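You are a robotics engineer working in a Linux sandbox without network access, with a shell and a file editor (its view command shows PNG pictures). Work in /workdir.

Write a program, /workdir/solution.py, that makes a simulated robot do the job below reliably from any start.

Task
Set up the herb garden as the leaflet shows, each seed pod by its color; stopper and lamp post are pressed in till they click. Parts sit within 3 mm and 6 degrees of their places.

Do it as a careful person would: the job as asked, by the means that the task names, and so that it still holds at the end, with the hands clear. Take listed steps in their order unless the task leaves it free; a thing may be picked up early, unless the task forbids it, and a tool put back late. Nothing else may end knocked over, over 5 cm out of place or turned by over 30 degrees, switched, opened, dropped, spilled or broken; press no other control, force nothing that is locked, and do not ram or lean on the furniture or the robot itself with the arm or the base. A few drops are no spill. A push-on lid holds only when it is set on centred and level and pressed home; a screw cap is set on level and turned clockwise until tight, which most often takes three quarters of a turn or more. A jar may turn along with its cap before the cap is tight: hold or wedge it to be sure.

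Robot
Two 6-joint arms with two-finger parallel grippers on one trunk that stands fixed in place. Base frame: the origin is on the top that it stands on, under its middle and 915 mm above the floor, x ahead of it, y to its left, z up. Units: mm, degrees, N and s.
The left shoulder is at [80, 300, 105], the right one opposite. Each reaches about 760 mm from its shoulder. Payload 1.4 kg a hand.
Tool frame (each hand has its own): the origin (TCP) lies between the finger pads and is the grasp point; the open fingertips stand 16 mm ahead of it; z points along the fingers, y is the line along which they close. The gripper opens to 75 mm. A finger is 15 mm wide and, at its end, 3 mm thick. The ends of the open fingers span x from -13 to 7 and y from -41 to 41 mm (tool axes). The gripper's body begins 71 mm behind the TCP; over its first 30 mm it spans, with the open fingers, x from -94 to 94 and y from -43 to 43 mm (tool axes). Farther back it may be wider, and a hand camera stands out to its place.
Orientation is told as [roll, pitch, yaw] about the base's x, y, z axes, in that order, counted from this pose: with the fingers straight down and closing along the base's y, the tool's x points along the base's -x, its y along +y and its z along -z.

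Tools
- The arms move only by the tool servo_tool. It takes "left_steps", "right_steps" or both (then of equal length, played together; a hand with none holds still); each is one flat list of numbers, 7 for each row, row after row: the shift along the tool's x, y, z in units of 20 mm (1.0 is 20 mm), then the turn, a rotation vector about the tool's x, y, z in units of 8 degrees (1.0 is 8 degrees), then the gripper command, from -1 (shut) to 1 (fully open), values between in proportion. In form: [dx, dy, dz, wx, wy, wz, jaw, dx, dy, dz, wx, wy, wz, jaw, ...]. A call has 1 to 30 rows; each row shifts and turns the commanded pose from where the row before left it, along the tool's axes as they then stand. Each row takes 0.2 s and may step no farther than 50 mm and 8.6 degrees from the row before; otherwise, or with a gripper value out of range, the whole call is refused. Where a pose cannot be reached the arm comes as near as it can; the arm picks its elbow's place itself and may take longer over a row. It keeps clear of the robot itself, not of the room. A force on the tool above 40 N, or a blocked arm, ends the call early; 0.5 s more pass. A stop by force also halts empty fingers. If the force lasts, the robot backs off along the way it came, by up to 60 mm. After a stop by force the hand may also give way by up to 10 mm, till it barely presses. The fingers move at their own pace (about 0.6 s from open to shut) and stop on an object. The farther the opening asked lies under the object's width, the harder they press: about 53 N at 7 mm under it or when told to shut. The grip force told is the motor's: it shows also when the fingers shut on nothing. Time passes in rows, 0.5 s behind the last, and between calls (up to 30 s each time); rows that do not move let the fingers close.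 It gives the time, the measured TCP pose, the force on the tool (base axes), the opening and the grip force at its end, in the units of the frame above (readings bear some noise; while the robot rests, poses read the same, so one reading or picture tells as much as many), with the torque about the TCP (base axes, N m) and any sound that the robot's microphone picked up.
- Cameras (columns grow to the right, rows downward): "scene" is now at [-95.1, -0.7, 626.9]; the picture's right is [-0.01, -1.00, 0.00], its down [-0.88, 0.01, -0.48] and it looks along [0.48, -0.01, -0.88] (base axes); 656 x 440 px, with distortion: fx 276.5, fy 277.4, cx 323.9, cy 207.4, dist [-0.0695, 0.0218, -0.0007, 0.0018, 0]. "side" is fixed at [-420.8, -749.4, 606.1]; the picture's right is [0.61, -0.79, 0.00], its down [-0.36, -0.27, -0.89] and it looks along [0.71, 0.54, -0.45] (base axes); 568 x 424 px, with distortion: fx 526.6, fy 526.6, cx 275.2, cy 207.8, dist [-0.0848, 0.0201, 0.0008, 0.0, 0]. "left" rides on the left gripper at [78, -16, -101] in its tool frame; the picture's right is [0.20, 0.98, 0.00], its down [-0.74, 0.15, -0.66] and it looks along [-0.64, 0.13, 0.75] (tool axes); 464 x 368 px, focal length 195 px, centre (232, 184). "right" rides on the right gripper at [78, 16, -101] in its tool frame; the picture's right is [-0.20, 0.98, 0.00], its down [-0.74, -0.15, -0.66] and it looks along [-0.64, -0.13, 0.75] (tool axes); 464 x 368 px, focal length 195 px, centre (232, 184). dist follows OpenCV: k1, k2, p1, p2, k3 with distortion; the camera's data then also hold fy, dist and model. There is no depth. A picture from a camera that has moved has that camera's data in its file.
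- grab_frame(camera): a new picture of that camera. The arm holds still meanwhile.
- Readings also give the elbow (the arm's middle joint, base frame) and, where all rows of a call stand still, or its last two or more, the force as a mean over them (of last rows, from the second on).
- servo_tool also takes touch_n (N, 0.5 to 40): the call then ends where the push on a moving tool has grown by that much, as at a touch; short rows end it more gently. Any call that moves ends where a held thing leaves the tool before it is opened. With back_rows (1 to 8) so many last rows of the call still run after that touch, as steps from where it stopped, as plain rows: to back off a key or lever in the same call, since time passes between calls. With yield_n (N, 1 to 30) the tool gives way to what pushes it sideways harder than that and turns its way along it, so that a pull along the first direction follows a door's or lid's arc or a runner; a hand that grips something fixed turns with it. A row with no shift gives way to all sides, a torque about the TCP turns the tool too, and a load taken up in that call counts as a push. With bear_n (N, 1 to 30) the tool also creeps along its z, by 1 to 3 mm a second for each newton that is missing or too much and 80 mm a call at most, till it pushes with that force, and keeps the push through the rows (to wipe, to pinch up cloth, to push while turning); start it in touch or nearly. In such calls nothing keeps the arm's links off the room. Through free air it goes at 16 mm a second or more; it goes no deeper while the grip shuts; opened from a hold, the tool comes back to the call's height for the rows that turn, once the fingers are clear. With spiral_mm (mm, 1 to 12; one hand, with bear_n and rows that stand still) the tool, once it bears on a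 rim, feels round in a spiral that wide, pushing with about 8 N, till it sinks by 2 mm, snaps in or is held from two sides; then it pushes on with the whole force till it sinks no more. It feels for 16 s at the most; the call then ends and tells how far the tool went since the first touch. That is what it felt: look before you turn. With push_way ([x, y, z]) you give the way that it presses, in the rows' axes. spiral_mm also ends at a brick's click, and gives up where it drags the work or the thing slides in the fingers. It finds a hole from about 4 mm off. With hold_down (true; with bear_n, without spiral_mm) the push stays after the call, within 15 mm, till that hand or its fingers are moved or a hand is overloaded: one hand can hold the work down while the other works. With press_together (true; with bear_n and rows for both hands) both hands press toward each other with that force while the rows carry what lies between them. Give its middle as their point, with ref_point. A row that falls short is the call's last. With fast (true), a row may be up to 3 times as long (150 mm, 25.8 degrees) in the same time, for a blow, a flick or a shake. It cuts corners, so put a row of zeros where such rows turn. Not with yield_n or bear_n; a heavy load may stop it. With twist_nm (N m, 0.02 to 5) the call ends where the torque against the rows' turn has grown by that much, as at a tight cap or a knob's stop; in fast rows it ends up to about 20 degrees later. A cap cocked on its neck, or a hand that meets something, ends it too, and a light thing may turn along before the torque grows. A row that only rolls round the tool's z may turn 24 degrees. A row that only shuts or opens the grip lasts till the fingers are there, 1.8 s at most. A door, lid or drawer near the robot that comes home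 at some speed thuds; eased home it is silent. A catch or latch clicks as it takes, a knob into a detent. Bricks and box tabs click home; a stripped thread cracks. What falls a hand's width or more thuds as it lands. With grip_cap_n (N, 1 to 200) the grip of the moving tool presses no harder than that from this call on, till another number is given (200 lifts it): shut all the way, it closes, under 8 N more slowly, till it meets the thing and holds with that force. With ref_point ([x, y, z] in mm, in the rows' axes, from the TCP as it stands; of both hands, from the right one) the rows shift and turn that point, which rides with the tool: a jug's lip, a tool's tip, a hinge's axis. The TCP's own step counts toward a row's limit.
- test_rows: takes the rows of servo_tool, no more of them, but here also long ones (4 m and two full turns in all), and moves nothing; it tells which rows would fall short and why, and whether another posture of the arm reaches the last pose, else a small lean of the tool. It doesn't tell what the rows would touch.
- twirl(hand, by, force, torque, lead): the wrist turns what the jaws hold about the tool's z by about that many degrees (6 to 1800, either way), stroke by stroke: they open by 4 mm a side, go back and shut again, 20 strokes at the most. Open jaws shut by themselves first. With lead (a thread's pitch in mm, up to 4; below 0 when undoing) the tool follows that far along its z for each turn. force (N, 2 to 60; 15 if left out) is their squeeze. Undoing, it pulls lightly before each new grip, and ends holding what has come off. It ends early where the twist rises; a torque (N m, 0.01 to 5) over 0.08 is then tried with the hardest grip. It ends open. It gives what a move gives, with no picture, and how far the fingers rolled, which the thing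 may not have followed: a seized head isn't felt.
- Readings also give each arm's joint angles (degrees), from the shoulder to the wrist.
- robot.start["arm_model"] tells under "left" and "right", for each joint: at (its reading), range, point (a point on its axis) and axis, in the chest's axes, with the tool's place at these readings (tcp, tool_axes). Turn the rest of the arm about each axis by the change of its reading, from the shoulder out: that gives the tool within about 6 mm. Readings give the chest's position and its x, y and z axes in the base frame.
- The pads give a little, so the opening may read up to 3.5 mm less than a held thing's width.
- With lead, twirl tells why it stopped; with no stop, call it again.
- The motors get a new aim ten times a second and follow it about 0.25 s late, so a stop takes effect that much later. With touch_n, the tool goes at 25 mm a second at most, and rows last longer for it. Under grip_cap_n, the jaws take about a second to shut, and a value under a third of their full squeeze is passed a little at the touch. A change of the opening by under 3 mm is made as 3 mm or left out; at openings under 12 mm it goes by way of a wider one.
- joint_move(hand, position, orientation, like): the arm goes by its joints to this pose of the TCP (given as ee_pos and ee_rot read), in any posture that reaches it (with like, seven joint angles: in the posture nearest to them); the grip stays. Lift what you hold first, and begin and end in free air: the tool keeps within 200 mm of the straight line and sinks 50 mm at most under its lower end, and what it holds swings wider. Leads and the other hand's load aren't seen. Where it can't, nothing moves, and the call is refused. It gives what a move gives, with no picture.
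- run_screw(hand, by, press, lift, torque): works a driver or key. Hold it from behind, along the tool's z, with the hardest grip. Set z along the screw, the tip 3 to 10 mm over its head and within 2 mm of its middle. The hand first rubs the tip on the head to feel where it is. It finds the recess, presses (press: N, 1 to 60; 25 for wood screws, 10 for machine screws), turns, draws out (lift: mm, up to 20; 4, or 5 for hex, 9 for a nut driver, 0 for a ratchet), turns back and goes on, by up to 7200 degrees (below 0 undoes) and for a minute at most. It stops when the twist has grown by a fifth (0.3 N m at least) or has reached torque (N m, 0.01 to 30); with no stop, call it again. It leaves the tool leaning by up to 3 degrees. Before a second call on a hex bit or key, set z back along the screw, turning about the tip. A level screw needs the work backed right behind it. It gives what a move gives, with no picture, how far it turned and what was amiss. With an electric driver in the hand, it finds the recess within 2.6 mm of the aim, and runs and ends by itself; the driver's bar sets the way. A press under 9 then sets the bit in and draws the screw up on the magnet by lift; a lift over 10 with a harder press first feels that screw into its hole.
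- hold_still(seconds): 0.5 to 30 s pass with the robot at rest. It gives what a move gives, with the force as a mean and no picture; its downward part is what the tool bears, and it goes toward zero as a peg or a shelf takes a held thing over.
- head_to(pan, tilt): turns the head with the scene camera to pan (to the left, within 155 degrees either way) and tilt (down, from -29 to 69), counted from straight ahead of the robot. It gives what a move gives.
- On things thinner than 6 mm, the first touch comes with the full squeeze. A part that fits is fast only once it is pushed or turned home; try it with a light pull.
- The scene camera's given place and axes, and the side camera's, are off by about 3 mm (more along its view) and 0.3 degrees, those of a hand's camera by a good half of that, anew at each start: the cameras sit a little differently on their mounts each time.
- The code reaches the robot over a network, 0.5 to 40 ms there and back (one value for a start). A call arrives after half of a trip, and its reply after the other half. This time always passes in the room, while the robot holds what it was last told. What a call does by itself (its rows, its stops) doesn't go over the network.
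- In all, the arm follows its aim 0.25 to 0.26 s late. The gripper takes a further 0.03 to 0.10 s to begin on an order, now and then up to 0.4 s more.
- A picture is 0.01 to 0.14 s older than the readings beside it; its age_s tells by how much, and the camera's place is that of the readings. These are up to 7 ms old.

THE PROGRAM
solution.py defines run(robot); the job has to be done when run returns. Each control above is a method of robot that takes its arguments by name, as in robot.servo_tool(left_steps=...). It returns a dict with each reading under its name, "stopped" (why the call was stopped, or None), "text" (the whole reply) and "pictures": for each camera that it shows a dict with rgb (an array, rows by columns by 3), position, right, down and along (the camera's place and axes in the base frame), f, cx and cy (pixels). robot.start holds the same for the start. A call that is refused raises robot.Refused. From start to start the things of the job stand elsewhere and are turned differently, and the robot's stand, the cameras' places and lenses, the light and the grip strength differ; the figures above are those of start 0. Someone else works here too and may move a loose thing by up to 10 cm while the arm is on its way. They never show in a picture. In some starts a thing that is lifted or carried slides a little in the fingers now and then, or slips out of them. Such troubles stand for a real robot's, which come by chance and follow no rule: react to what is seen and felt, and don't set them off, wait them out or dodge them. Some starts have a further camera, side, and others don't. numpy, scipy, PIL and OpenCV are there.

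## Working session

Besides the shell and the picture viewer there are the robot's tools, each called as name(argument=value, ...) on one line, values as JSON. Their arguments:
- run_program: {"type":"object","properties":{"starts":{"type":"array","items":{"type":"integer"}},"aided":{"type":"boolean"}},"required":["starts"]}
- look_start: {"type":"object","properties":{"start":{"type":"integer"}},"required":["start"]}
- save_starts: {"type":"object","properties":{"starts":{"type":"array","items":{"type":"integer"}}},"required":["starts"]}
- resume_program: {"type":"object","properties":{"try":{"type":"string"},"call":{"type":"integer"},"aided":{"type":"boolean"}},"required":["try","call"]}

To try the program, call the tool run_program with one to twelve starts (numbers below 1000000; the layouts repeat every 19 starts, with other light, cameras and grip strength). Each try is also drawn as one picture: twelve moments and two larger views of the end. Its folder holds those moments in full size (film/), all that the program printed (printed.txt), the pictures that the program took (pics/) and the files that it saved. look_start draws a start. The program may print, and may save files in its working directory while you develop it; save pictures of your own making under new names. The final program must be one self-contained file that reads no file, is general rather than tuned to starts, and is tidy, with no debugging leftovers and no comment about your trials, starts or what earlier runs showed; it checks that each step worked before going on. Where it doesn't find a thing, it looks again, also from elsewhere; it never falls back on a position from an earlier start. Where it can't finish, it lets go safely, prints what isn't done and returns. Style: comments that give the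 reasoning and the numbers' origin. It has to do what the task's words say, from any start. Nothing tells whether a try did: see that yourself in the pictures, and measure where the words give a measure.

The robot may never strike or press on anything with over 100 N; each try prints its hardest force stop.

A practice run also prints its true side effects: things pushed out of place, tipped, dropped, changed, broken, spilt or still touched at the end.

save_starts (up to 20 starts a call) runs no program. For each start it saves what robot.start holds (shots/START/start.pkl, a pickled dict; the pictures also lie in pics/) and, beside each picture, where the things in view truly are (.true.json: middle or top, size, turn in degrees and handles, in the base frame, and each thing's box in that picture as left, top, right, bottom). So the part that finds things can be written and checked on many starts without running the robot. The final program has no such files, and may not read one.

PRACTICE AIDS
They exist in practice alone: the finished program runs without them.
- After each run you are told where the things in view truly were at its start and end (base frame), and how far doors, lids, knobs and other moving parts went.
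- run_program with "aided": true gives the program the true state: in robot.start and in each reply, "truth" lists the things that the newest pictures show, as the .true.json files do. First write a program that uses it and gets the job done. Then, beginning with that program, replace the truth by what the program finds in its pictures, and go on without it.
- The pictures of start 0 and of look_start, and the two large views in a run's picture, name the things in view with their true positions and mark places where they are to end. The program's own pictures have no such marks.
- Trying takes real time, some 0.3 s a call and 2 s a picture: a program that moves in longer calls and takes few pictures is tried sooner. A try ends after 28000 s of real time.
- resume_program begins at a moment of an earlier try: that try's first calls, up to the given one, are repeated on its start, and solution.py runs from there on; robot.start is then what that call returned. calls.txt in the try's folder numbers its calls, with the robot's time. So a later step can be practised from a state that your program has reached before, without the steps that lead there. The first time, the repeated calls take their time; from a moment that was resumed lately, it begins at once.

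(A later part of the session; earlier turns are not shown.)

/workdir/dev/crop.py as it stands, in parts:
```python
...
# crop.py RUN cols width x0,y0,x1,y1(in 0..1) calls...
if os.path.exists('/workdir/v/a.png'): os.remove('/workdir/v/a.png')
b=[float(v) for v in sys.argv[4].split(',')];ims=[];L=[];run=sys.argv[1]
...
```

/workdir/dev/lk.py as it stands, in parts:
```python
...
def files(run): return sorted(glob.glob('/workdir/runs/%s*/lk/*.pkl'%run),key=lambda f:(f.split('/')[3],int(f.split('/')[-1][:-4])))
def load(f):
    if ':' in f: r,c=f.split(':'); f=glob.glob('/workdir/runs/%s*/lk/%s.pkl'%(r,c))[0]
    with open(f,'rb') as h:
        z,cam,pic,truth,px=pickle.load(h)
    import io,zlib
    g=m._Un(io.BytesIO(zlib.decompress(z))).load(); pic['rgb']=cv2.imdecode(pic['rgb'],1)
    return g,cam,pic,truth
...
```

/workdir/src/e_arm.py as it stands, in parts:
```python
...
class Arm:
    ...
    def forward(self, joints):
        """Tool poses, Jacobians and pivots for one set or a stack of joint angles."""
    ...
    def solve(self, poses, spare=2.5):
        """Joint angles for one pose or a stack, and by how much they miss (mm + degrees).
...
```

```bash
cd /workdir; cat src/e_arm.py src/f_gardener.py
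```

```text
# ---------------------------------------------------------------------- arms

class Trouble(Exception):
    """Something did not work out."""


class Arm:
    """One arm's kinematics and motions, in terms of the angles that it reads.

    Each joint is a spring that drags its link against dry friction, so a link stays
    put while its command is within a band round it. The figures were measured by
    pressing on the counter and by watching small steps with the hand's camera.
    """

    JOINTS = [0, 1, 3, 4, 5, 6]  # the third of the seven told joints does not exist
    STIFFNESS = np.radians([80, 80, 80, 10, 10, 10])  # N m a degree
    BACKLASH = np.array([.15, 0, 0, 0, .1, .1])  # gravity takes it out of the three others

    def __init__(self, robot, side):
        self.robot, self.side = robot, side
        model = robot.start['arm_model'][side]
        chest = from_axes(robot.start['chest position'], robot.start['chest axes'])
        self.zero = np.array(model['at'])[self.JOINTS]
        self.limits = np.array(model['range'])[self.JOINTS].T
        self.axes = unit(np.array(model['axis'])[self.JOINTS]) @ chest[:3, :3].T
        self.pivots = at(chest, np.array(model['point'])[self.JOINTS])
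        self.tool = chest @ from_axes(model['tcp'], model['tool_axes'])
        self.twists = np.zeros((6, 4, 4))
        for twist, axis, pivot in zip(self.twists, self.axes, self.pivots):
            twist[:3] = np.c_[skew(axis), np.cross(pivot, axis)]
        self.joints, self.clicked = self.zero, False
        self.holding = 0  # the width of what the fingers hold
        self.take(robot.start)
        self.aim = self.read  # the commanded pose, which the rows step on from
        self.astray = False  # after a stop, it is only surely known once synced in free air
        self.jaw, self.push = 1., np.zeros(6)
        # The friction bands' middles and half widths are kept up to date as it moves.
        self.middle, self.band = np.zeros(6), np.array([.45, .9, .8, .7, .8, .55])

    def take(self, reply):
        """Notes the readings of a reply."""
        turn = Rotation.from_euler('xyz', reply[self.side + '_ee_rot'], degrees=True)
        self.settle(frame(reply[self.side + '_ee_pos'], turn.as_rotvec(degrees=True)) @ HAND_DOWN)
        self.width = reply[self.side + '_width']
        self.clicked |= 'snap' in reply['text'] or 'click' in reply['text']
        self.force = np.array(reply.get(self.side + '_mean force', reply[self.side + '_contact_force']))

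    def settle(self, read):
        """Notes the read pose. The motors' angles follow from it finer than they are told."""
        motors = self.solve(read, spare=None)[0]
        self.joints = np.clip(self.joints, motors - self.BACKLASH, motors + self.BACKLASH)
        self.read, self.pose = read, self.forward(self.joints)[0]

    def forward(self, joints):
        """Tool poses, Jacobians and pivots for one set or a stack of joint angles."""
        angle = np.radians(joints - self.zero)[..., None, None]
        turns = np.eye(4) + np.sin(angle) * self.twists + (1 - np.cos(angle)) * (self.twists @ self.twists)
        links = np.stack(list(itertools.accumulate(np.moveaxis(turns, -3, 0), np.matmul)), -3)
        pose = links[..., 5, :, :] @ self.tool
        axes = (links[..., :3, :3] @ self.axes[..., None])[..., 0]
        pivots = (links[..., :3, :3] @ self.pivots[..., None])[..., 0] + links[..., :3, 3]
        shifts = np.radians(np.cross(axes, pose[..., None, :3, 3] - pivots))
        return pose, np.swapaxes(np.concatenate([shifts, axes], -1), -1, -2), pivots

    def solve(self, poses, spare=2.5):
        """Joint angles for one pose or a stack, and by how much they miss (mm + degrees).

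        Each joint keeps spare degrees from its limit, where the place is kept and the
        orientation gives way. Without spare, the posture next to the present one is meant.
        """
        goals = poses.reshape(-1, 4, 4)
        joints = np.tile(self.joints, (len(goals), 1))
        if spare is not None:
            # Start from the elbow-up posture that is turned toward the goal.
            wrists = at(goals, at(inv(self.tool), self.pivots[5])) - self.pivots[0]
            bearing = np.degrees(np.arctan2(wrists[:, 1], wrists[:, 0]))
            heading = np.degrees(np.arctan2(-goals[:, 0, 1], goals[:, 1, 1]))
            joints[:] = [0, 15, 70, 55, 90, 0]
            joints[:, 0] = bearing * self.axes[0, 2]
            joints[:, 5] = np.clip(wrap(bearing - heading), -100, 100) * (self.axes[5] @ self.tool[:3, 2])
        low, high = (-360, 360) if spare is None else self.limits + [[spare], [-spare]]
        weight = np.array([1, 1, 1, .5, .5, .5])
        for _ in range(40):
            pose, jacobian, _ = self.forward(joints)
            error = six(goals @ inv(pose))
            error[:, :3] = goals[:, :3, 3] - pose[:, :3, 3]
            step = np.zeros_like(joints)
            for _ in range(2):
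                free = ~((joints <= low) & (step < 0) | (joints >= high) & (step > 0))
                rows = jacobian * weight[:, None] * free[:, None]
                normal = rows.swapaxes(1, 2) @ rows + 1e-3 * np.eye(6)
                step = np.linalg.solve(normal, rows.swapaxes(1, 2) @ (error * weight)[..., None])[..., 0]
            joints = np.clip(joints + step * 15 / np.maximum(abs(step).max(1), 15)[:, None], low, high)
            if abs(step).max() < .003:
                break
        miss = length(error[:, :3]) + length(error[:, 3:])
        return joints.reshape(poses.shape[:-2] + (6,)), miss.reshape(poses.shape[:-2])

    def sweep(self, start, end):
        """Joint angles from one posture to another, easing in and out."""
        way = self.forward(np.linspace(start, end, 9))[0]
        steps = six(inv(way[:-1]) @ way[1:])
        count = int(max(length(steps[:, :3]).sum() / 25, length(steps[:, 3:]).sum() / 4.5)) + 2
        share = (1 - np.cos(np.linspace(0, np.pi, count + 1)[1:, None])) / 2
        return start + share * (end - start)

    def follow(self, path, push=None):
        """Moves through joint angles, leading each joint by its friction.

        A joint that is not to move is commanded to the middle of its band, where the
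        command's jitter cannot shift it. With push, the springs are wound up as well.
        """
        way, anchor, orders = np.zeros(6), self.joints, []
        for joints in path:
            moved = abs(joints - anchor) > .1
            way, anchor = np.where(moved, np.sign(joints - anchor), way), np.where(moved, joints, anchor)
            orders.append(joints + self.middle + way * self.band)
        if push is not None:
            orders = orders + np.linspace(self.push, push + np.zeros(6), len(path) + 1)[1:]
        self.push = np.zeros(6) + (0 if push is None else push)
        driven = abs(path[-1] - [self.joints, *path][-4:][0]) > .4
        self.joints = path[-1] - way  # so that the links end trailing their motors
        arrived = self.command(self.forward(np.array(orders))[0])
        if push is None and arrived:
            short = np.clip(path[-1] - self.joints, -.6, .6) * driven
            self.middle = np.clip(self.middle + .3 * short, -1.5, 1.5)
            self.band = np.clip(self.band + .2 * way * short, .2, 2)
        return arrived

    def wind_up(self, point, force):
        """How far the commands must lead the joints for a force at a point of the tool."""
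        pose, jacobian, _ = self.forward(self.joints)
        wrench = np.r_[np.degrees(force), np.cross(pose[:3, :3] @ point, force)] / 1000
        return jacobian.T @ wrench / self.STIFFNESS

    def command(self, poses, **options):
        """Sends the commanded pose through these poses. Returns whether nothing stopped it."""
        rows, aim = [], self.aim
        for pose in [*poses, poses[-1], poses[-1]]:  # two still rows let the arm come to rest
            # A row may step 50 mm and 8.6 degrees at most.
            way = six(inv(aim) @ pose)
            for left in range(int(max(length(way[:3]) / 48, length(way[3:]) / 8.3)) + 1, 0, -1):
                step = np.round(six(inv(aim) @ pose) / left, 6)
                aim = aim @ nudge(step)
                rows.append([*step[:3] / 20, *step[3:] / 8, self.jaw])
        for first in range(0, len(rows), 30):
            steps = np.ravel(rows[first:first + 30]).tolist()
            reply = self.robot.servo_tool(**{self.side + '_steps': steps}, **options)
            self.take(reply)
            self.aim, stopped = aim, reply['stopped'] or 'out of reach' in reply['text']
            if stopped:
                self.sync()
                self.astray = True
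                break
        if self.holding and self.width < self.holding - 5:
            self.holding = 0
            raise Trouble('it slipped out of the fingers')
        return not stopped

    def sync(self):
        """Sets the commanded pose to the read one, where it is not known."""
        self.aim, self.astray = self.read, False
        turn = Rotation.from_matrix((self.aim @ HAND_DOWN)[:3, :3]).as_euler('xyz', degrees=True)
        try:
            self.take(self.robot.joint_move(hand=self.side, position=self.aim[:3, 3].tolist(), orientation=turn.tolist()))
        except self.robot.Refused as refusal:
            print('The', self.side, 'arm goes on from where it is:', refusal)

    def grip(self, opening, **options):
        """Moves the fingers toward an opening in mm, with the arm relaxed."""
        relaxed = self.forward(self.joints + self.middle)[0]
        self.push = np.zeros(6)
        self.command([relaxed])
        self.set_jaw(opening)
        self.holding = 0
        self.command([relaxed], **options)

    def set_jaw(self, opening):
        """The opening that the fingers take up during the next motion."""
        self.jaw = float(np.clip(opening / 37.5 - 1, -1, 1))


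# ------------------------------------------------------- seeing and moving


def edge_points(corners, spacing=9):
    """Points along the edges of a convex hull."""
    pairs = {tuple(sorted(pair)) for face in ConvexHull(corners).simplices for pair in itertools.combinations(face, 2)}
    return np.vstack([np.linspace(corners[a], corners[b], int(length(corners[a] - corners[b]) / spacing) + 2)
                      for a, b in sorted(pairs)])


class Gardener:
    """The robot's eyes and hands, in terms of where things truly are."""

    def __init__(self, robot):
        self.robot = robot
        self.arms = {side: Arm(robot, side) for side in SIGN}
        self.world = World(robot.start, self.arms)
        self.done = []

    def look(self, camera):
        """Takes a picture and learns from it."""
        view = self.world.open(camera, self.robot.grab_frame(camera=camera)['pictures'][camera])
        self.world.observe(view)
        return view

    def face(self, point):
        """Turns the head toward a point."""
        way = point - self.world.cameras['scene'].place * UP
        self.robot.head_to(pan=float(np.clip(np.degrees(np.arctan2(way[1], way[0] + 150)), -60, 60)), tilt=52)

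    def spot(self, view, thing, centre, reach):
        """Searches a view for a thing that stands loose. Returns whether it is found."""
        world, thing.located = self.world, False
        pose, score = world.search(view, thing, np.array(centre, float), reach)
        note('   spot', thing.name, '%.2f' % score, six(pose) if pose is not None else None)
        if score > CLEAR:
            if thing.round:  # its turn does not show, but it is laid out square to its tray
                pose = flat(*pose[:3, 3], yaw_of(world['board' if pose[1, 3] < 0 else 'mat'].pose))
            world.put(thing, None, pose, spreads(4, .3, .1, 0 if thing.round else 4))
            thing.located = world.align(view, world.riders(thing))
        return thing.located

    def survey(self):
        """Finds what can be seen from above, with the arms out of the way."""
        world = self.world
        for side, arm in self.arms.items():
            arm.sync()
            self.park(side)
        for side, tray in (('left', world['mat']), ('right', world['board'])):
            self.robot.head_to(pan=24 * SIGN[side], tilt=52)
            view = self.look('scene')
            if not world['tank'].located:
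                self.spot(view, world['tank'], (300, 0, 0), 300)
            self.spot(view, tray, (300, 380 * SIGN[side], 0), 300)
            names = [step.part for step in STEPS if step.side == side]
            for thing in sorted(world.things, key=lambda thing: -thing.radius):
                if thing.name in STANDS and thing.name in names:
                    world.put(thing, tray, flat(*STANDS[thing.name], TRAY_TOP), spreads(.5, .3, .5, 0 if thing.round else 1))
                elif thing.name in names:
                    self.spot(view, thing, tray.place, 220)
        self.robot.head_to(pan=0, tilt=52)

    def sightings(self, side, thing, near):
        """Looks for a thing from one place after another, pausing whenever it seems found."""
        if self.spot(self.look(side), thing, near, 130):
            yield
        self.park(side)
        self.face(near)
        if self.spot(self.look('scene'), thing, near, 250):
            yield
        for shift in ((0, 0, 0), (0, 90, 0), (0, -90, 0), (-90, 0, 0), (90, 0, 0)):
            self.watch(side, near * (1, 1, 0) + shift, 250, 60)
            if self.spot(self.look(side), thing, near, 250):
                yield
        raise Trouble('the %s cannot be found' % thing.name)

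    def hand(self, side):
        self.world.follow_arms()
        return self.world.hands[side].pose

    def held(self, side):
        return [thing for thing in self.world.known if thing.parent is self.world.hands[side]]

    def body(self, side, opening):
        """Points all over a hand and what it holds, in the tool frame."""
        points = [edge_points(hull) for hull in hand_hulls(opening, side)]
        for thing in self.held(side):
            points += [at(thing.local, block.rim[::2] + height * UP) for block in thing.blocks
                       for height in np.linspace(block.bottom, block.top, 2 + int((block.top - block.bottom) / 30))]
        return np.vstack(points)

    def clearance(self, poses, points, apart=(), hulls=()):
        """How far points that ride on each of these poses stay from things and convex hulls."""
        points = at(poses, points)
        room = points[..., 2].min(-1) - TRAY_TOP
        for thing in self.world.known:
            if thing not in apart and thing.parent not in self.world.hands.values():
                local = at(inv(thing.pose), points)
                for block in thing.blocks:
                    if block.solid:
                        room = np.minimum(room, block.distance(local).min(-1))
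        for hull in hulls:
            planes = ConvexHull(hull).equations
            room = np.minimum(room, (points @ planes[:, :3].T + planes[:, 3]).max(-1).min(-1) - 15)
        return room

    def line(self, side, start, end, step):
        """Joint angles that take a hand along a straight line, without its start."""
        way = six(inv(start) @ end)
        count = int(max(length(way[:3]) / step, length(way[3:]) / min(step, 4))) + 1
        return self.world.joints_for(side, np.array([start @ nudge(way * (i + 1) / count) for i in range(count)]))[0]

    def glide(self, side, goals, step, push=None):
        """Moves a hand straight through some poses, by so many mm a row."""
        poses = [self.hand(side), *goals]
        self.arms[side].follow(np.vstack([self.line(side, a, b, step) for a, b in zip(poses, poses[1:])]), push)
        note('   glide', six(inv(goals[-1]) @ self.hand(side)), self.arms[side].force)

    def travel(self, side, goal):
        """Takes a hand up, across and down to a pose, as low as is safe."""
        arm, start = self.arms[side], self.hand(side)
        points, hulls, plans = self.body(side, arm.width)[::2], self.world.robot_hulls(OTHER[side]), []
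        for height in (0, 120, 150, 180, 220, 260, 300, 340, 380):
            up = self.line(side, start, raised(start, max(height - start[2, 3], 0)), 15)
            above = raised(goal, max(height - goal[2, 3], 0))
            across = arm.sweep(up[-1], self.world.joints_for(side, above)[0])
            room = self.clearance(self.world.hand_at(side, across), points, hulls=hulls).min()
            plans.append((min(room, 18), -height, np.vstack([up, across, self.line(side, above, goal, 12)])))
            if room > 18:
                break
        room, height, path = max(plans, key=lambda plan: plan[:2])
        arrived = arm.follow(path)
        note('   travel', side, goal[:3, 3], 'room %.0f at %.0f' % (room, -height), six(inv(goal) @ self.hand(side)))
        if arm.astray:
            arm.sync()
        if not arrived:
            raise Trouble('the arm was stopped on its way')

    def strain(self, side, poses):
        """A cost for poses that an arm reaches badly: out of reach, near a joint's limit or near its own foot."""
        arm = self.arms[side]
        joints, miss = self.world.joints_for(side, poses)
        spare = np.minimum(*(abs(joints - limit) for limit in arm.limits)).min(-1)
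        # By test_rows, the robot keeps the hand's camera 80 mm from the column under the shoulder.
        read, _, pivots = arm.forward(joints)
        camera = at(read, self.world.mounts[side][:3, 3]) - pivots[..., 1, :]
        crowding = (88 - np.hypot(length(camera[..., :2]), camera[..., 2].clip(0))).clip(0)
        return miss * 5 + (8 - spare).clip(0) + (joints[..., 5] / 50) ** 2 + crowding ** 2 / 4

    def watch(self, side, point, distance, dip, hulls=()):
        """Brings a hand to where its camera sees a point from about this far, looking down by dip."""
        draw = functools.partial(self.world.random.uniform, size=400)
        out = point - self.arms[side].pivots[0]
        headings = np.degrees(np.arctan2(out[1], out[0])) + draw(-15, 50) * -SIGN[side]
        # The fingers hide what lies over 25 degrees from the tool's z, except to their sides.
        aside = draw(-.5, .5)
        sights = unit(np.c_[-draw(.1, .45) - 2 * (abs(aside) - .3).clip(0) * draw(0, 2), aside, 1 + 0 * aside])
        ranges = distance * draw(1, 2)
        targets = self.world.mounts[side][:3, 3] + sights * ranges[:, None]
        poses = np.array([hand_pose(point, heading, lean) @ frame(-target)
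                          for heading, lean, target in zip(headings, draw(10, 55), targets)])
        points = self.body(side, self.arms[side].width)[::3]
        room = self.clearance(poses, points, hulls=[*hulls, *self.world.robot_hulls(OTHER[side])])
        costs = self.strain(side, poses) + (30 - room).clip(0) + (at(poses, points)[..., 0].max(1) - BACK).clip(0) + ranges / 20
        costs += abs(np.degrees(np.arcsin((at(poses, self.world.mounts[side][:3, 3]) - point)[:, 2] / ranges)) - dip) / 3
        note('   watch cost %.1f room %.0f range %.0f' % (costs.min(), room[costs.argmin()], ranges[costs.argmin()]))
        self.travel(side, poses[costs.argmin()])

    def around(self, side, bearing, radius):
        """A pose high over everything, at a bearing outward from an arm's shoulder."""
        turn = flat(*self.arms[side].pivots[0, :2], yaw=bearing * SIGN[side])
        return turn @ hand_pose((radius, 0, 300), 0, 40)

    def bearing(self, side):
        out = self.hand(side)[:3, 3] - self.arms[side].pivots[0]
        return np.degrees(np.arctan2(out[1], out[0])) * SIGN[side]

    def park(self, side):
        """Swings an arm out to its side, where it hides nothing from the head's camera."""
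        arm = self.arms[side]
        if self.bearing(side) < 95:
            self.travel(side, self.around(side, max(self.bearing(side), 0), 300))
        stops = [arm.joints, *arm.solve(np.array([self.around(side, 105, 300), self.around(side, 105, 430)]))[0]]
        arm.follow(np.vstack([arm.sweep(a, b) for a, b in zip(stops, stops[1:])]))
```

```bash
cd /workdir; head -c 29000 src/g_job.py
```

```text
# ------------------------------------------------------------------- the job

class Step(NamedTuple):
    """How one part is put in."""
    part: str
    side: str              # the hand on whose side it is laid out
    base: str              # the thing that takes it
    seat: tuple            # where its foot comes to rest in that thing
    entry: float           # how far above the seat it meets the rim
    hold: tuple            # where it is gripped: x, y, the fingertips' height, the top
    width: float           # between the fingers
    lean: float            # the hand's lean that suits it
    squeeze: float
    tilt: tuple = (0, 0)   # about its x and y, to dip a corner into the rim
    slide: tuple = (0, 0, 0, 0)  # that corner's way to the walls: from, height, push outward and down
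    gap: float = 6         # between a finger and the part, before and after the grip
    play: float = 0        # how much farther back it may be gripped
    click: bool = False
    watched: bool = False  # the holding hand cannot see the fit, so the other one comes to look


BACK_FIRST = 'purple', 'blue', 'green', 'red', 'yellow'
STEPS = [
    Step('pump', 'left', 'tank', (CRADLE_X, 0, TANK_FLOOR), 6.3, (-2, 0, 16, 33.6), 39.5, 22, 40, (-3, -3.5), (3, 0, -1, 2)),
    Step('deck', 'left', 'tank', (0, 0, 66.7), 9.3, (9, 0, 7, 23), 11, 15, 50, (2, 3.2), (-3, 4, 1.3, 0), play=24),
    Step('dipstick', 'left', 'deck', (*DIPSTICK_HOLE, DECK_TOP - 50), 50, (0, 0, 54, 66), 16, 15, 30),
    Step('stopper', 'left', 'deck', (*STOPPER_HOLE, DECK_TOP - 6.3), 6.3, (0, 0, 14, 23), 16, 12, 50, click=True),
    *(Step(colour + ' pod', 'right', 'deck', (*POD_HOLES[colour], DECK_TOP - POD_RING), POD_RING,
           (0, 0, 36, POD_TOP), 38, 18, 15) for colour in BACK_FIRST),
    *(Step('dome', 'right', colour + ' pod', (0, 0, POD_FLOOR), POD_TOP - POD_FLOOR, (0, 0, 9, 20), 30, 18, 8)
      for colour in BACK_FIRST),
    Step('post', 'left', 'tank', (SOCKET_X, 0, 35), 40.5, (0, 0, 112, 140), 24, 30, 50, (-5, -9), (3, 0, -1, 2), 14,
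         click=True, watched=True),
    Step('hood', 'right', 'post', (-SLEEVE_X, 0, POST_TOP - 30), 30, (48, 0, 14, 26.3), 30, 42, 50, (-4, -8), (-3, 0, .8, 1.5), 14,
         watched=True)]
TURN = Step('tank', 'left', 'tank', (0, 0, 0), 0, (0, 110.6, 54, TANK_TOP), 9, 18, 50, gap=12)


class Errand:
    """Takes one part to its seat."""

    def __init__(self, gardener, step):
        self.gardener, self.step, self.side, self.world = gardener, step, step.side, gardener.world
        self.arm, self.base = gardener.arms[step.side], self.world[step.base]
        parts = [thing for thing in self.world.things if thing.name == step.part and thing not in gardener.done]
        self.part = max(parts, key=lambda thing: (thing.parent is self.base, thing.located, thing.place[1]))
        self.nose = flat(SLEEVE_X if step.part == 'hood' else 0)  # the middle of the end that goes in
        self.clear = max(block.top for block in self.part.blocks) - step.hold[2] + 15  # lifts the fingers off it
        self.opening = step.width + 2 * step.gap
        self.eyes = [self.side]
        self.grip = self.spin = self.home = None

    @property
    def hand(self):
        return self.gardener.hand(self.side)

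    @property
    def seat(self):
        return self.base.pose @ flat(*self.step.seat)

    @property
    def offset(self):
        """The part's pose against its seat, taken at its nose."""
        self.world.follow_arms()
        seat = self.seat @ flat(yaw=yaw_of(inv(self.seat) @ self.part.pose) * self.part.round)
        return six(inv(seat @ self.nose) @ self.part.pose @ self.nose)

    def glide(self, *goals, step, push=None):
        self.gardener.glide(self.side, goals, step, push)

    def look(self, *things):
        """Looks with the hand and any other eye. Returns whether one confirms these things."""
        confirmed, slack = False, self.part.slack
        for eye in self.eyes:
            confirmed |= self.gardener.look(eye).confirms(*things)
            self.part.slack = None  # the next eye sees the same moment
        self.part.slack = slack
        return confirmed

    def grip_at(self, lean, back):
        """The hand's pose in the part's frame, with the middle of what the pads cover on the hold."""
        x, y, tip, top = self.step.hold
        sine, cosine = np.sin(np.radians(lean)), np.cos(np.radians(lean))
        pad = -1, 0, (8 * sine + 16 * cosine - (top - tip) / 2) / cosine
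        return hand_pose((x + back, y, (tip + top) / 2), 0, lean) @ inv(frame(pad))

    def plan(self):
        """Chooses the grip, and the turn at the seat, that suit the arm at both ends of the way."""
        step, part, gardener = self.step, self.part, self.gardener
        turns = np.arange(-90, 91, 15) if part.round else [0]
        holds = np.array(list(itertools.product(np.arange(-12, 19, 3), np.arange(0, step.play + 1, 8))))
        grips = np.array([[flat(yaw=turn) @ self.grip_at(step.lean + lean, back) for turn in turns] for lean, back in holds])
        points = gardener.body(self.side, self.opening)[::2]
        costs = []
        for pose, above, apart in ((part.pose, raised(part.pose, 30), [part]),
                                   (self.seat, self.lined_up(min(step.entry, 40) + 10, 0, 0), [part, self.base] if step.base != 'tank' else [part])):
            strain = gardener.strain(self.side, np.array([pose @ grips, above @ grips])).max(0)
            costs.append(strain + (7 - gardener.clearance(pose @ grips, points, apart)).clip(0) ** 2 / 2)
        # The fingers' broad bases stand out forward, toward whatever stands behind the trays.
        reach = at(part.pose @ grips, points)
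        costs[0] += ((reach[..., 0] - BACK).clip(0) * (reach[..., 2] < 200)).max(-1) / 4 + abs(holds).sum(1)[:, None] / 5
        costs = costs[0][:, :, None] + costs[1][:, None]
        if 'pod' in part.name:  # it is not turned, so that its label reads from the front
            costs += 1e3 * (1 - np.eye(len(turns)))
        hold, start, end = np.unravel_index(costs.argmin(), costs.shape)
        self.grip, self.spin = grips[hold, start], turns[end] - turns[start]
        note('   plan cost %.1f lean %d back %d turn %d spin %d' % (costs.min(), 180 - tilt_of(self.grip), holds[hold, 1], turns[start], self.spin))

    def approach(self):
        """Goes over the part, and follows it if it has been moved."""
        part, gardener = self.part, self.gardener
        near = part.place if part.place.any() else self.world['mat' if self.side == 'left' else 'board'].place
        sightings = gardener.sightings(self.side, part, near)
        while True:
            if part.located:
                loose = part.parent is None
                part.slack = (spreads(6, .1, 0, 0 if part.round else 5), np.eye(4)) if loose else None
                self.plan()
                self.arm.set_jaw(self.opening + 12)
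                gardener.travel(self.side, raised(part.pose @ self.grip, min(self.clear + 30, 100)))
                self.world.loosen(part, spreads(1.5, .1, 0, 0 if part.round else 1) * loose)
                if self.look(part):
                    self.arm.set_jaw(self.opening)
                    self.glide(raised(part.pose @ self.grip, min(self.clear - 7, 30)), step=5)
                    if self.look(part):
                        return
                    self.glide(raised(self.hand, self.clear + 15), step=8)
            next(sightings)

    def grasp(self):
        part, world, arm, step = self.part, self.world, self.arm, self.step
        self.approach()
        for _ in range(4):
            if length((self.hand - part.pose @ self.grip)[:3, 3]) > 2:
                self.glide(part.pose @ self.grip, step=3)
        arm.grip(0, grip_cap_n=step.squeeze)
        note('   width', arm.width)
        if abs(arm.width - step.width + 1) > 4:
            raise Trouble('the fingers missed it')
        # The closing fingers centre the part and square it up.
        world.loosen(part, np.array([.4, 2, .1, .3, .3, 0 if part.round else 2]), inv(part.pose) @ flat(*part.place, yaw_of(self.hand)))
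        grip = flat(yaw=(yaw_of(inv(part.pose) @ self.hand) - yaw_of(self.grip)) * part.round) @ self.grip
        world.constrain(part, world.hands[self.side], grip, np.eye(4), np.array([1e3, .3, 1e3, .4, 1e3, .4]))
        part.slack = None
        self.look()

    def lift(self):
        part, world, arm = self.part, self.world, self.arm
        self.home, arm.holding = part.pose, arm.width
        world.attach(part, world.hands[self.side])
        # Between flat pads a thing can slide two ways and pivot.
        part.slack = np.array([4, .2, 4, .3, 6, .3]), inv(part.local)
        note('   in hand', six(inv(part.local) @ inv(self.grip)))
        self.glide(raised(self.hand, 40), step=4)
        world.loosen(part, spreads(.15, .15, .2, .1))
        self.look()

    def let_go(self):
        self.arm.grip(self.opening)
        self.glide(raised(self.hand, self.clear), step=4)

    def lined_up(self, height, outward, tilt):
        """The part's pose over its seat, shifted and tipped away from the shoulder."""
        away = np.array([1, -SIGN[self.side]])
        aside = frame((*outward * away, height), (*tilt * np.array(self.step.tilt) * (-away[1], away[0]), 0))
        return self.seat @ self.nose @ aside @ inv(self.nose)

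    def over(self, height, outward=0, tilt=0):
        """The hand's pose that lines the part up."""
        return self.lined_up(height, outward, tilt) @ flat(yaw=self.spin) @ inv(self.part.local)

    def carry(self):
        """Takes the part over its seat, and follows the tank if that has been moved."""
        gardener, step, tank, other = self.gardener, self.step, self.world['tank'], OTHER[self.side]
        sightings = gardener.sightings(self.side, tank, tank.place)
        while True:
            hover = self.over(max(step.entry + 25, TANK_TOP + 20 - self.seat[2, 3]), step.slide[0], 1)
            if step.watched:
                hulls = [hull for pose in (hover, self.over(0)) for hull in
                         self.world.robot_hulls(self.side, self.world.joints_for(self.side, pose)[0])]
                gardener.watch(other, raised(self.seat @ self.nose, step.entry)[:3, 3], 160, 0, hulls)
                self.eyes = [other, self.side]
            gardener.travel(self.side, hover)
            self.world.loosen(tank, spreads(1, 0, 0, .3))
            if step.watched:
                self.world.loosen(self.part, np.array([1.5, 0, 1.5, 0, 1, 0]), inv(self.part.local))
            if self.look(*self.world.riders(tank)):
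                self.show('hover')
                return
            next(sightings)

    def force(self, outward, down):
        """The wind-up that pushes the part's nose toward the far corner of its seat, and down."""
        way = self.seat[:3, :3] @ (outward, -SIGN[self.side] * outward, -down)
        return self.arm.wind_up((self.part.local @ self.nose)[:3, 3], way)

    def touched(self):
        """Admits that a touch may have shifted the tank, and the part in the pads."""
        self.world.loosen(self.world['tank'], spreads(1, 0, 0, .4))
        self.world.loosen(self.part, np.array([.2, 0, .2, .3, 1.5, .3]), inv(self.part.local))

    def enter(self):
        """Lowers the part into its rim. Returns whether it went in."""
        over, entry, (short, level, outward, down) = self.over, self.step.entry, self.step.slide
        depth = min(entry, 14) if any(self.step.tilt) else 6
        self.glide(over(entry + level + 10, short, 1), step=3)
        self.look()
        self.show('seen')
        if any(self.step.tilt):
            self.glide(over(entry + level, short, 1), step=1.5, push=0)
            self.show('touch')
            self.glide(over(entry + level - .5, short, 1), step=.2, push=self.force(0, down))
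            self.show('down')
            self.glide(over(entry + level - 1, 0, 1), step=.6, push=self.force(outward, down))
            self.show('slid')
            if length(self.offset[:2]) > 10:
                return False
            # It sinks as it is righted, so that the corner cannot jump out again.
            self.glide(over(max(min(self.offset[2], entry) - 7, 0)), step=1, push=self.force(outward / 2, down))
            self.show('righted')
            if length(self.offset[:2]) > 12:
                return False
        self.glide(over(entry - depth), step=1.5, push=0)
        self.touched()
        self.show('sunk')
        if depth < 14:
            self.look()
        self.show('IN' if self.offset[2] < entry - depth / 2 else 'BLOCKED')
        if self.offset[2] > entry - depth / 2:
            return False
        self.world.constrain(self.part, self.base, self.nose, inv(self.base.pose) @ self.seat @ self.nose, spreads(1.5, 1e3, 1e3, 1e3))
        return True

    def lower(self):
        """Lowers the part a little at a time, so that a jam is met gently and can be rocked free."""
        while self.offset[2] > .5:
            goal = max(self.offset[2] - 10, -2)
            self.glide(self.over(goal), step=2, push=0)
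            self.show('down')
            if self.offset[2] > goal + 5:
                self.glide(*(self.over(goal + 2, 0, tilt) for tilt in (-.4, .4, 0)), step=1, push=0)
                self.show('rocked')
            if goal < 0 or self.offset[2] > goal + 6:
                break

    def press(self):
        """Presses the part along its axis, harder each time, till it clicks."""
        for force in range(6, 42, 5):
            if not self.arm.clicked and length(self.offset[:2]) < 10:
                self.glide(self.hand, step=1, push=self.force(0, force))
                self.show('pressed')
        self.glide(self.hand, step=1, push=0)
        return self.arm.clicked

    def insert(self):
        """Returns whether the part has come home."""
        self.arm.clicked = False
        if not self.enter():
            return False
        self.lower()
        if self.step.click:
            return self.press()
        self.look()
        self.show('seated')
        return self.offset[2] < 4.5

    def back_out(self):
        self.glide(raised(self.hand, max(self.step.entry + 14 - self.offset[2], 0)), step=3, push=0)
        self.touched()

    def settle(self):
        """Notes that the part sits in its seat, with the play that it has there."""
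        play = spreads(.5, .3, 1, .5) if self.step.watched else spreads(.5, .3, .2, 0 if self.part.round else .4)
        self.world.put(self.part, self.base, flat(*self.step.seat), play)
        self.part.slack = None

    def release(self):
        """Lets go and checks the part, from elsewhere too if it does not show. A click needs no check."""
        part, world = self.part, self.world
        world.attach(part, self.base)
        if self.step.click:
            self.settle()
        self.let_go()
        if self.step.click:
            return
        world.loosen(part, spreads(1, 1.5, 1, 0 if part.round else 1))
        part.slack = spreads(3, 3, 4, 0 if part.round else 3), np.eye(4)
        for distance in (130, 180, None):
            seen, offset = self.look(part), self.offset
            self.show('released' if seen else 'UNSEEN')
            # The task allows 3 mm and 6 degrees. The dark pump's place and a clear dome's tilt show less well.
            if seen and offset[2] < 3 and length(offset[:2]) < 6 and (part.name == 'dome' or length(offset[3:]) < 6):
                return self.settle()
            if distance:
                self.gardener.watch(self.side, at(self.seat, self.step.hold[2] * UP), distance, 45)
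        raise Trouble('it does not sit right')

    def make_room(self):
        gardener, other = self.gardener, OTHER[self.side]
        if gardener.bearing(other) < -8:
            gardener.travel(other, gardener.around(other, 0, 230))
        if gardener.bearing(self.side) > 90:
            gardener.travel(self.side, gardener.around(self.side, 60, 260))

    def run(self):
        self.make_room()
        self.grasp()
        self.lift()
        for _ in range(6):
            self.carry()
            if self.insert():
                self.release()
                return self.gardener.done.append(self.part)
            self.back_out()
        raise Trouble('it does not go in')

    def abandon(self):
        """Frees the hand. What it still holds is set down where it came from."""
        part, world = self.part, self.world
        if self.arm.holding:
            self.gardener.travel(self.side, raised(self.home, 35) @ inv(part.local))
            self.look()
            self.glide(self.home @ inv(part.local), step=2)
        if part.parent is world.hands[self.side]:
            world.put(part, None, flat(*part.place[:2], TRAY_TOP, yaw_of(part.pose)), spreads(3, .3, .1, 0 if part.round else 3))
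            part.located = bool(self.arm.holding)
        part.slack = None
        self.let_go()


class Turning(Errand):
    """Turns the empty tank on the counter by its left wall, so that both wrists can work high above it."""

    def best_turn(self):
        """The least turn that brings post and hood within easy reach; 30 degrees would be too much."""
        turns = np.arange(-26, 27, 2)
        costs = abs(turns) / 10
        for side, hand in (('left', hand_pose((SOCKET_X, 0, 235), 0, 33)), ('right', hand_pose((26, 0, 275), 0, 45))):
            costs += self.gardener.strain(side, np.array([self.part.pose @ flat(yaw=turn) @ hand for turn in turns]))
        note('   turn %.0f by %d cost %.1f from %.1f' % (yaw_of(self.part.pose), turns[costs.argmin()], costs.min(), costs[13]))
        return turns[costs.argmin()]

    def run(self):
        if abs(self.best_turn()) < 3:
            return
        self.make_room()
        self.grasp()
        tank, grip = self.part.pose, inv(self.part.pose) @ self.hand
        self.glide(*(tank @ flat(yaw=turn) @ grip for turn in np.linspace(0, self.best_turn(), 6)[1:]), step=3)
        turned = flat(*tank[:2, 3], 0, yaw_of(self.hand @ inv(grip)))
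        self.world.put(self.part, None, turned, spreads(4, .1, .1, 3))
        self.let_go()
        if not self.look(self.part):
            next(self.gardener.sightings(self.side, self.part, tank[:3, 3]))
        self.show('turned')


def persist(errand):
    """Makes errands and runs them till one works."""
    for _ in range(3):
        attempt = errand()
        try:
            return attempt.run()
        except Trouble as trouble:
            print('Trouble with the %s: %s' % (attempt.step.part, trouble))
            note('!! TROUBLE', trouble)
            attempt.abandon()
    raise Trouble('three attempts failed')


def work(gardener):
    for step in STEPS[len(gardener.done):]:
        checkpoint(gardener)
        note('==', step.part, step.base)
        if step.part == 'deck':  # the last chance to take the tank by its wall
            persist(functools.partial(Turning, gardener, TURN))
        persist(functools.partial(Errand, gardener, step))


def run(robot):
    gardener = Gardener(robot)
    try:
        gardener.survey()
        work(gardener)
    except Trouble as trouble:
        print('Stopped, as %s. Not done: %s.' % (trouble, ', '.join(step.part for step in STEPS[len(gardener.done):])))
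    for side in SIGN:
        gardener.park(side)
```

```bash
cd /workdir; cat dev/hook.py; echo ------; cat dev/sum.py; echo ------; cat dev/expD.py; echo -----; cat dev/sub.py; ls dev; ls runs | tail -30; nproc; df -h /workdir | tail -1
```

```text
# ---- development hook (not part of the final program)
import io as _io, zlib as _zl, pickle as _pickle, time as _time, os as _os, traceback as _tb
np.set_printoptions(precision=1, suppress=True, linewidth=170)
_out = None
def note(*a):
    print(*a, file=_out, flush=True)
class _Pk(_pickle.Pickler):
    def persistent_id(s, o):
        if o is REC: return 'robot'
        if isinstance(o, type) and o.__name__ in globals() and globals()[o.__name__] is o and o.__module__ == Gardener.__module__: return 'c:' + o.__name__
        if isinstance(o, Node) and 0: return None
        if type(o) is list and len(o) and type(o[0]) is Block: return 's:' + next(k for k, v in SHAPES.items() if v is o)
    def reducer_override(s, o):
        if type(o).__module__ == Gardener.__module__ and type(o).__name__ in ('Gardener', 'Arm', 'World', 'Node', 'Joints', 'Thing'):
            return object.__new__, (type(o),), o.__dict__
        return NotImplemented
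class _Un(_pickle.Unpickler):
    def persistent_load(s, p): return REC if p == 'robot' else globals()[p[2:]] if p[0] == 'c' else SHAPES[p[2:]]
def checkpoint(g, tag=None):
    n = BASE + REC.n
    try:
        with open('state_%d.pkl' % n, 'wb') as f: _Pk(f).dump(g)
    except Exception as e: note('no checkpoint', e)
    note('## call', n, 't %.0f' % (_time.time() - T0))
    if STOP is not None and len(g.done) >= STOP: raise SystemExit
class _Rec:
    def __init__(s, robot):
        s.r = robot; s.start = robot.start; s.Refused = robot.Refused; s.n = 0; s.truth = None
    def __getattr__(s, name):
        def call(**k):
            s.n += 1
            r = getattr(s.r, name)(**k); s.last = r
            if name == 'grab_frame': s.truth = r.get('truth'); s.tn = s.n
            extra = [l for l in r['text'].split('\n') if not l.startswith(('t:', 'left_', 'right_', 'chest', 'head pan', 'left joints', 'right joints')) and l]
            if extra and name != 'grab_frame': note('      text:', ' | '.join(extra)[:400])
            return r
        return call
_look = Gardener.look
def _seen(g, camera, *a, **k):
    n = BASE + REC.n + 1; _os.makedirs('lk', exist_ok=True)
    b = _io.BytesIO(); _Pk(b).dump(g)
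    v = _look(g, camera, *a, **k)
    p = dict(REC.last['pictures'][camera]); p['rgb'] = cv2.imencode('.jpg', p['rgb'], [cv2.IMWRITE_JPEG_QUALITY, 96, cv2.IMWRITE_JPEG_SAMPLING_FACTOR, cv2.IMWRITE_JPEG_SAMPLING_FACTOR_444])[1]
    px = np.vstack([np.zeros((0, 2))] + [g.world.outline(v, t).pixels for t in g.world.known]).astype(np.float32)
    with open('lk/%d.pkl' % n, 'wb') as f: _pickle.dump((_zl.compress(b.getvalue(), 3), camera, p, REC.truth, px), f)
    REC.view = v
    note('   look %d %s' % (n, camera), ' '.join('%s %.2f' % (t.name.split()[0], s) for t, (s, w) in v.fits.items() if s < .25 and w > 25 or t.parent in g.world.hands.values()), '| all %.2f' % (sum(s * w for s, w in v.fits.values()) / max(1, sum(w for s, w in v.fits.values()))))
    return v
Gardener.look = _seen
_run = run
def run(robot):
    global _out, REC, T0, BASE
    _out = open('out.txt', 'w'); REC = _Rec(robot); T0 = _time.time(); c = _time.process_time(); BASE = 0
    try:
        if RESUME:
            BASE = int(RESUME.split('_')[-1][:-4]); g = _Un(open(RESUME, 'rb')).load()
            globals().get('FIX', id)(g)
            work(g)
        else: _run(REC)
    except SystemExit: pass
    except Exception: note(_tb.format_exc()); print(_tb.format_exc()[-400:])
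    finally: print('calls', REC.n, 'real %.0f cpu %.0f' % (_time.time() - T0, _time.process_time() - c))

def _show(e, tag):
    extra = ''
    if REC.truth and REC.n == REC.tn:
        t = [x for x in REC.truth if e.part.name.split()[-1] in x['name']]
        t = min(t, key=lambda x: length(np.array(x['centre']) - e.part.place), default=None)
        if t: extra = 'TRUE %s z%d t%d y%d' % (t['centre'][:2], t['foot_top_z'][0], t['tilt'], t['yaw'] + 90)
    if tag in ('released', 'UNSEEN'): extra += ' sc%.2f' % REC.view.score(e.part)
    note('  ', tag, e.offset, e.arm.force, extra)
Errand.show = _show
------
import sys,glob,re
# one line a start: events that are not routine
for d in sorted(glob.glob('/workdir/runs/%s*'%sys.argv[1]),key=lambda d:(d[:17],int(d.split('start')[1]))):
    part='';ev=[];tries=0;last=''
    for l in open(d+'/out.txt'):
        w=l.split()
        if not w: continue
        if w[0]=='==':
            if tries>1: ev.append('%s x%d'%(part,tries))
            part=w[1] if w[1]!='dome' else 'dome-'+w[2];tries=0
        elif w[0]=='seen': tries+=1
        elif w[0]=='!!': ev.append('%s!%s'%(part,' '.join(w[2:])[:28]))
        elif w[0]=='UNSEEN': ev.append(part+' UNSEEN')
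        elif w[0]=='rocked': ev.append(part+' rock')
        elif w[0]=='spot' and part: ev.append('%s spot-%s'%(part,w[1]))
        elif w[0]=='text:' and 'snap' not in l: ev.append(part+' "'+' '.join(w[1:])[:60]+'"')
        elif w[0]=='Traceback': ev.append('CRASH')
        elif w[0]=='weigh' and float(w[-3])<.05: ev.append('%s w-%s'%(part,w[1]))
        elif w[0]=='released': last=' '.join(w)
    if tries>1: ev.append('%s x%d'%(part,tries))
    out=[]
    for e in ev:
        if out and out[-1][0]==e: out[-1][1]+=1
        else: out.append([e,1])
    print(d.split('/')[-1],'last:',part,'|','; '.join(e+('*%d'%n if n>1 else '') for e,n in out)[:700])
------

def _follow2(self, path, push=None):
    way, anchor, orders, last = np.zeros(6), self.joints, [], np.zeros(6)
    for i, joints in enumerate(path):
        moved = abs(joints - anchor) > THR
        way, anchor, last = np.where(moved, np.sign(joints - anchor), way), np.where(moved, joints, anchor), np.where(moved, i, last)
        orders.append(joints + self.middle + way * self.band)
    driven = (way != 0) & (last >= len(path) - 4)
    self.joints = path[-1] - way
    arrived = self.command(self.forward(np.array(orders))[0])
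    short = np.clip(path[-1] - self.joints, -.6, .6) * driven
    self.middle = np.clip(self.middle + GAIN * short, -1.5, 1.5)
    self.band = np.clip(self.band + GAIN * way * short, .2, 2)
    return arrived
_follow1 = Arm.follow
_cmd = Arm.command
LOG = []
def _command(self, poses, **o):
    r = _cmd(self, poses, **o); LOG.append((self.side, self.solve(poses[-1], spare=None)[0], self.solve(self.read, spare=None)[0], self.joints.copy(), self.force.copy(), len(poses))); return r
Arm.command = _command
def _run(robot):
    global THR, GAIN
    g = Gardener(robot); rng = np.random.default_rng(int(abs(robot.start['left_ee_pos'][0]) * 10)); R = {}
    for side in SIGN:
        g.arms[side].sync(); g.glide(side, [raised(g.hand(side), 190)], 12); g.park(side)
    for side in SIGN:
        arm = g.arms[side]
        g.travel(side, g.around(side, 60, 260)); g.travel(side, g.around(side, -20, 260))
        for trial in range(28):
            S = trial % 4
            Arm.follow = _follow1 if S < 2 else _follow2; THR, GAIN = .1, (.35 if S == 2 else .25)
            g.travel(side, hand_pose((rng.uniform(270, 330), SIGN[side] * 200, 270), 0, 30))
            p = np.array([rng.uniform(240, 370), rng.uniform(-70, 130) * (1 if side == 'left' else 0) + rng.uniform(-60, 120) * (side == 'right'), 125])
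            out = p - arm.pivots[0]; yaw = np.degrees(np.arctan2(out[1], out[0])) + rng.uniform(-10, 10)
            G = lambda h: hand_pose(p + h * UP, yaw, 18)
            err = lambda: (g.hand(side)[:3, 3] - p)
            g.travel(side, G(25)); p[:2] += rng.normal(size=2) * 2
            g.glide(side, [G(10)], 3); p[:2] += rng.normal(size=2) * .7
            e0 = err(); n = 0
            if S in (1, 2):
                for h in (7, 5.5, 4, 4):
                    if n and length(err()[:2]) < .9: break
                    g.glide(side, [G(h)], 1.5); n += 1
            if S == 3:
                for h in (7, 4.5, 2): g.glide(side, [G(h)], 1.5); n += 1
            e1 = err()
            g.glide(side, [G(-1)], 1.5)
            R.setdefault(S, []).append((length(e0[:2]), length(e1[:2]), length(err()[:2]), abs(err()[2] + 1), n))
        g.travel(side, g.around(side, 0, 260)); g.park(side)
    _pickle.dump((R, LOG), open('R.pkl', 'wb'))
-----
def sub(f,*pairs):
    f='/workdir/'+f;s=open(f).read()
    for a,b in zip(pairs[::2],pairs[1::2]):
        assert a in s,a
        s=s.replace(a,b)
    open(f,'w').write(s)
c1.py
c2.py
c3.py
c4.py
cal2.pkl
calib.py
crop.py
err0.pkl
ex1.py
ex2.py
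ex3.py
expA.py
expB.py
expC.py
expD.py
f_job_old.py
fit_board.pkl
fit_mat.pkl
fit_tank.pkl
fix1.py
geo.py
gv.py
hook.py
k1.py
k2.py
k3.py
kin.py
lay.pkl
lib0.py
lk.py
o.sh
replay.py
rl.py
sc.py
see.py
stat.py
sub.py
sum.py
survey.py
sv.py
t1.py
t10.py
t11.py
t2.py
t20.py
t21.py
t22.py
t23.py
t24.py
t25.py
t26.py
t27.py
t28.py
t29.py
t3.py
t30.py
t31.py
t32.py
t33.py
t34.py
t35.py
t36.py
t4.py
t5.py
t6.py
t7.py
t8.py
t9.py
tw.py
vis0.py
x1.py
x2.py
x3.py
027_start14
027_start5
027_start9
028_start1
028_start12
028_start13
028_start2
028_start3
028_start5
028_start6
028_start7
028_start8
028_start9
029_start0
030_start10
030_start11
030_start14
030_start20
030_start21
030_start24
030_start28
030_start3
030_start31
030_start32
030_start4
030_start8
031_start20
031_start3
031_start31
031_start4
2
/dev/vda        252G  4.5G   77G   6% /
```

View /workdir/start0/pics/000_scene.png

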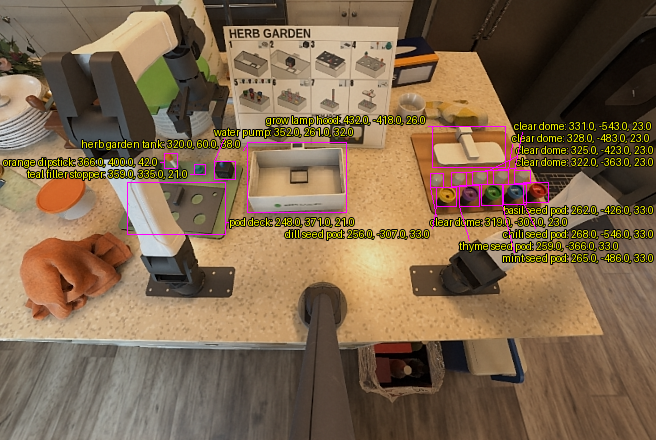

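```bash
cd /workdir; cat dev/t36.py; cat dev/lk.py; ls runs/030_start20; head -c 1500 runs/030_start20/calls.txt; ls runs/031_start20
```

```text
import sys; sys.path[:0]=['/workdir/dev']
from lk import *
np.set_printoptions(precision=1,suppress=True,linewidth=200)
run,lo,hi,side=sys.argv[1],int(sys.argv[2]),int(sys.argv[3]),sys.argv[4]
for f in files(run):
    n=int(f.split('/')[-1][:-4])
    if not lo<=n<=hi: continue
    g,cam,pic,truth=load(f); a=g.arms[side]
    c=a.solve(a.aim,spare=None)[0]; mo=a.solve(a.read,spare=None)[0]
    print(n,'q',mo,'lead',c-mo,'mid',a.middle,'band',a.band,'F',a.force)
# loads today's sources and the dumped looks
import sys,glob,pickle,types,re,numpy as np,cv2
def module():
    src=''.join(open(f).read() for f in sorted(glob.glob('/workdir/src/[a-z]_*.py')))+open('/workdir/dev/hook.py').read()
    m=types.ModuleType('<run_path>'); sys.modules['<run_path>']=m; exec(compile(src,'src','exec'),m.__dict__); m.REC=None; m._out=sys.stdout
    return m
m=module()
def files(run): return sorted(glob.glob('/workdir/runs/%s*/lk/*.pkl'%run),key=lambda f:(f.split('/')[3],int(f.split('/')[-1][:-4])))
def load(f):
    if ':' in f: r,c=f.split(':'); f=glob.glob('/workdir/runs/%s*/lk/%s.pkl'%(r,c))[0]
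    with open(f,'rb') as h:
        z,cam,pic,truth,px=pickle.load(h)
    import io,zlib
    g=m._Un(io.BytesIO(zlib.decompress(z))).load(); pic['rgb']=cv2.imdecode(pic['rgb'],1)
    return g,cam,pic,truth
def overlay(g,v,k=3):
    im=cv2.resize(v.rgb[:,:,::-1],None,fx=k,fy=k,interpolation=cv2.INTER_CUBIC)
    for t in g.world.known:
        for u in g.world.outline(v,t).pixels: cv2.circle(im,tuple(np.round(((u+.5)*k-.5)*16).astype(int)),14,(255,0,255),-1,cv2.LINE_AA,4)
    return im if v.name=='scene' else im[::-1,::-1].copy()
calls.txt
film
film.png
lk
out.txt
pics
printed.txt
solution.py
state_102.pkl
state_12.pkl
state_126.pkl
state_258.pkl
state_307.pkl
state_349.pkl
state_394.pkl
state_429.pkl
state_453.pkl
state_502.pkl
state_552.pkl
state_597.pkl
state_623.pkl
state_64.pkl
state_647.pkl
state_683.pkl
1 0.8 s joint_move
2 4.1 s servo_tool
3 10.7 s servo_tool
4 12.0 s servo_tool
5 12.8 s joint_move
6 17.9 s servo_tool
7 22.1 s servo_tool
8 23.4 s head_to
9 23.4 s grab_frame
10 29.7 s head_to
11 29.7 s grab_frame
12 34.0 s head_to
13 38.4 s servo_tool
14 43.4 s servo_tool
15 43.4 s grab_frame
16 47.5 s servo_tool
17 47.5 s grab_frame
18 51.0 s servo_tool
19 52.1 s servo_tool
20 53.7 s servo_tool
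21 53.7 s grab_frame
22 57.2 s servo_tool
23 57.3 s grab_frame
24 60.2 s servo_tool
25 61.0 s joint_move
26 62.1 s servo_tool
27 63.7 s servo_tool
28 67.0 s servo_tool
29 67.0 s grab_frame
30 73.9 s servo_tool
31 74.7 s joint_move
32 81.2 s servo_tool
33 82.4 s servo_tool
34 83.7 s head_to
35 83.7 s grab_frame
36 93.8 s servo_tool
37 97.2 s servo_tool
38 97.2 s grab_frame
39 100.7 s servo_tool
40 100.7 s grab_frame
41 104.2 s servo_tool
42 105.3 s servo_tool
43 106.9 s servo_tool
44 106.9 s grab_frame
45 110.4 s servo_tool
46 110.5 s grab_frame
47 115.3 s servo_tool
48 115.3 s grab_frame
49 121.3 s servo_tool
50 121.3 s grab_frame
51 124.4 s servo_tool
52 126.6 s servo_tool
53 129.1 s servo_tool
54 131.3 s servo_tool
55 132.6 s servo_tool
56 132.7 s grab_frame
57 134.7 s servo_tool
58 134.7 s grab_frame
59 136.4 s servo_tool
60 137.8 s servo_tool
61 141.1 s servo_tool
62 141.1 s grab_frame
63 146.1 s servo_tool
64 146.2 s grab_frame
65 151.2 s servo_tool
66 151.2 s grab_frame
67 154.3 s servo_tool
68 154.3 s grab_frame
69 158.1 s servo_tool
70 159.2 s servo_tool
71 160.6 s servo_toolR.pkl
calls.txt
film
film.png
out.txt
pics
printed.txt
solution.py
```

```bash
cd /workdir/dev; cat > t37.py <<'E'
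import sys; sys.path[:0]=['/workdir/dev']
from lk import *
import matplotlib; matplotlib.use('Agg'); import matplotlib.pyplot as plt
runs=['030_start20','030_start3','030_start4','030_start31']
fig,ax=plt.subplots(8,6,figsize=(20,20))
for r,run in enumerate(runs):
    D={'left':[],'right':[]}
    for f in files(run+'/'.rstrip('/')):
        if f.split('/')[3]!=run: continue
        g,cam,pic,truth=load(f)
        if cam=='scene': continue
        a=g.arms[cam]
        if abs(a.push).max()>0: continue
        c=a.solve(a.aim,spare=None)[0]; mo=a.solve(a.read,spare=None)[0]
        piv=a.forward(mo)[2]; reach=np.linalg.norm((piv[5]-piv[0])[:2])
        D[cam].append(np.r_[mo,c-mo,reach,a.middle])
    for s,side in enumerate(D):
        d=np.array(D[side])
        for j in range(6):
            A=ax[2*r+s,j]; A.scatter(d[:,2],d[:,6+j],s=8,c=d[:,3],cmap='jet'); A.set_ylim(-5,5); A.grid(); A.set_title('%s %s j%d'%(run,side,j),fontsize=8)
plt.tight_layout(); plt.savefig('/workdir/v/a.png',dpi=70)
E
python -c "import matplotlib; print(matplotlib.__version__)"; time python t37.py
```

```text
Traceback (most recent call last):
  File "<string>", line 1, in <module>
    import matplotlib; print(matplotlib.__version__)
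    ^^^^^^^^^^^^^^^^^
ModuleNotFoundError: No module named 'matplotlib'
Traceback (most recent call last):
  File "/workdir/dev/t37.py", line 3, in <module>
    import matplotlib; matplotlib.use('Agg'); import matplotlib.pyplot as plt
    ^^^^^^^^^^^^^^^^^
ModuleNotFoundError: No module named 'matplotlib'

real	0m0.523s
user	0m0.516s
sys	0m0.090s
```

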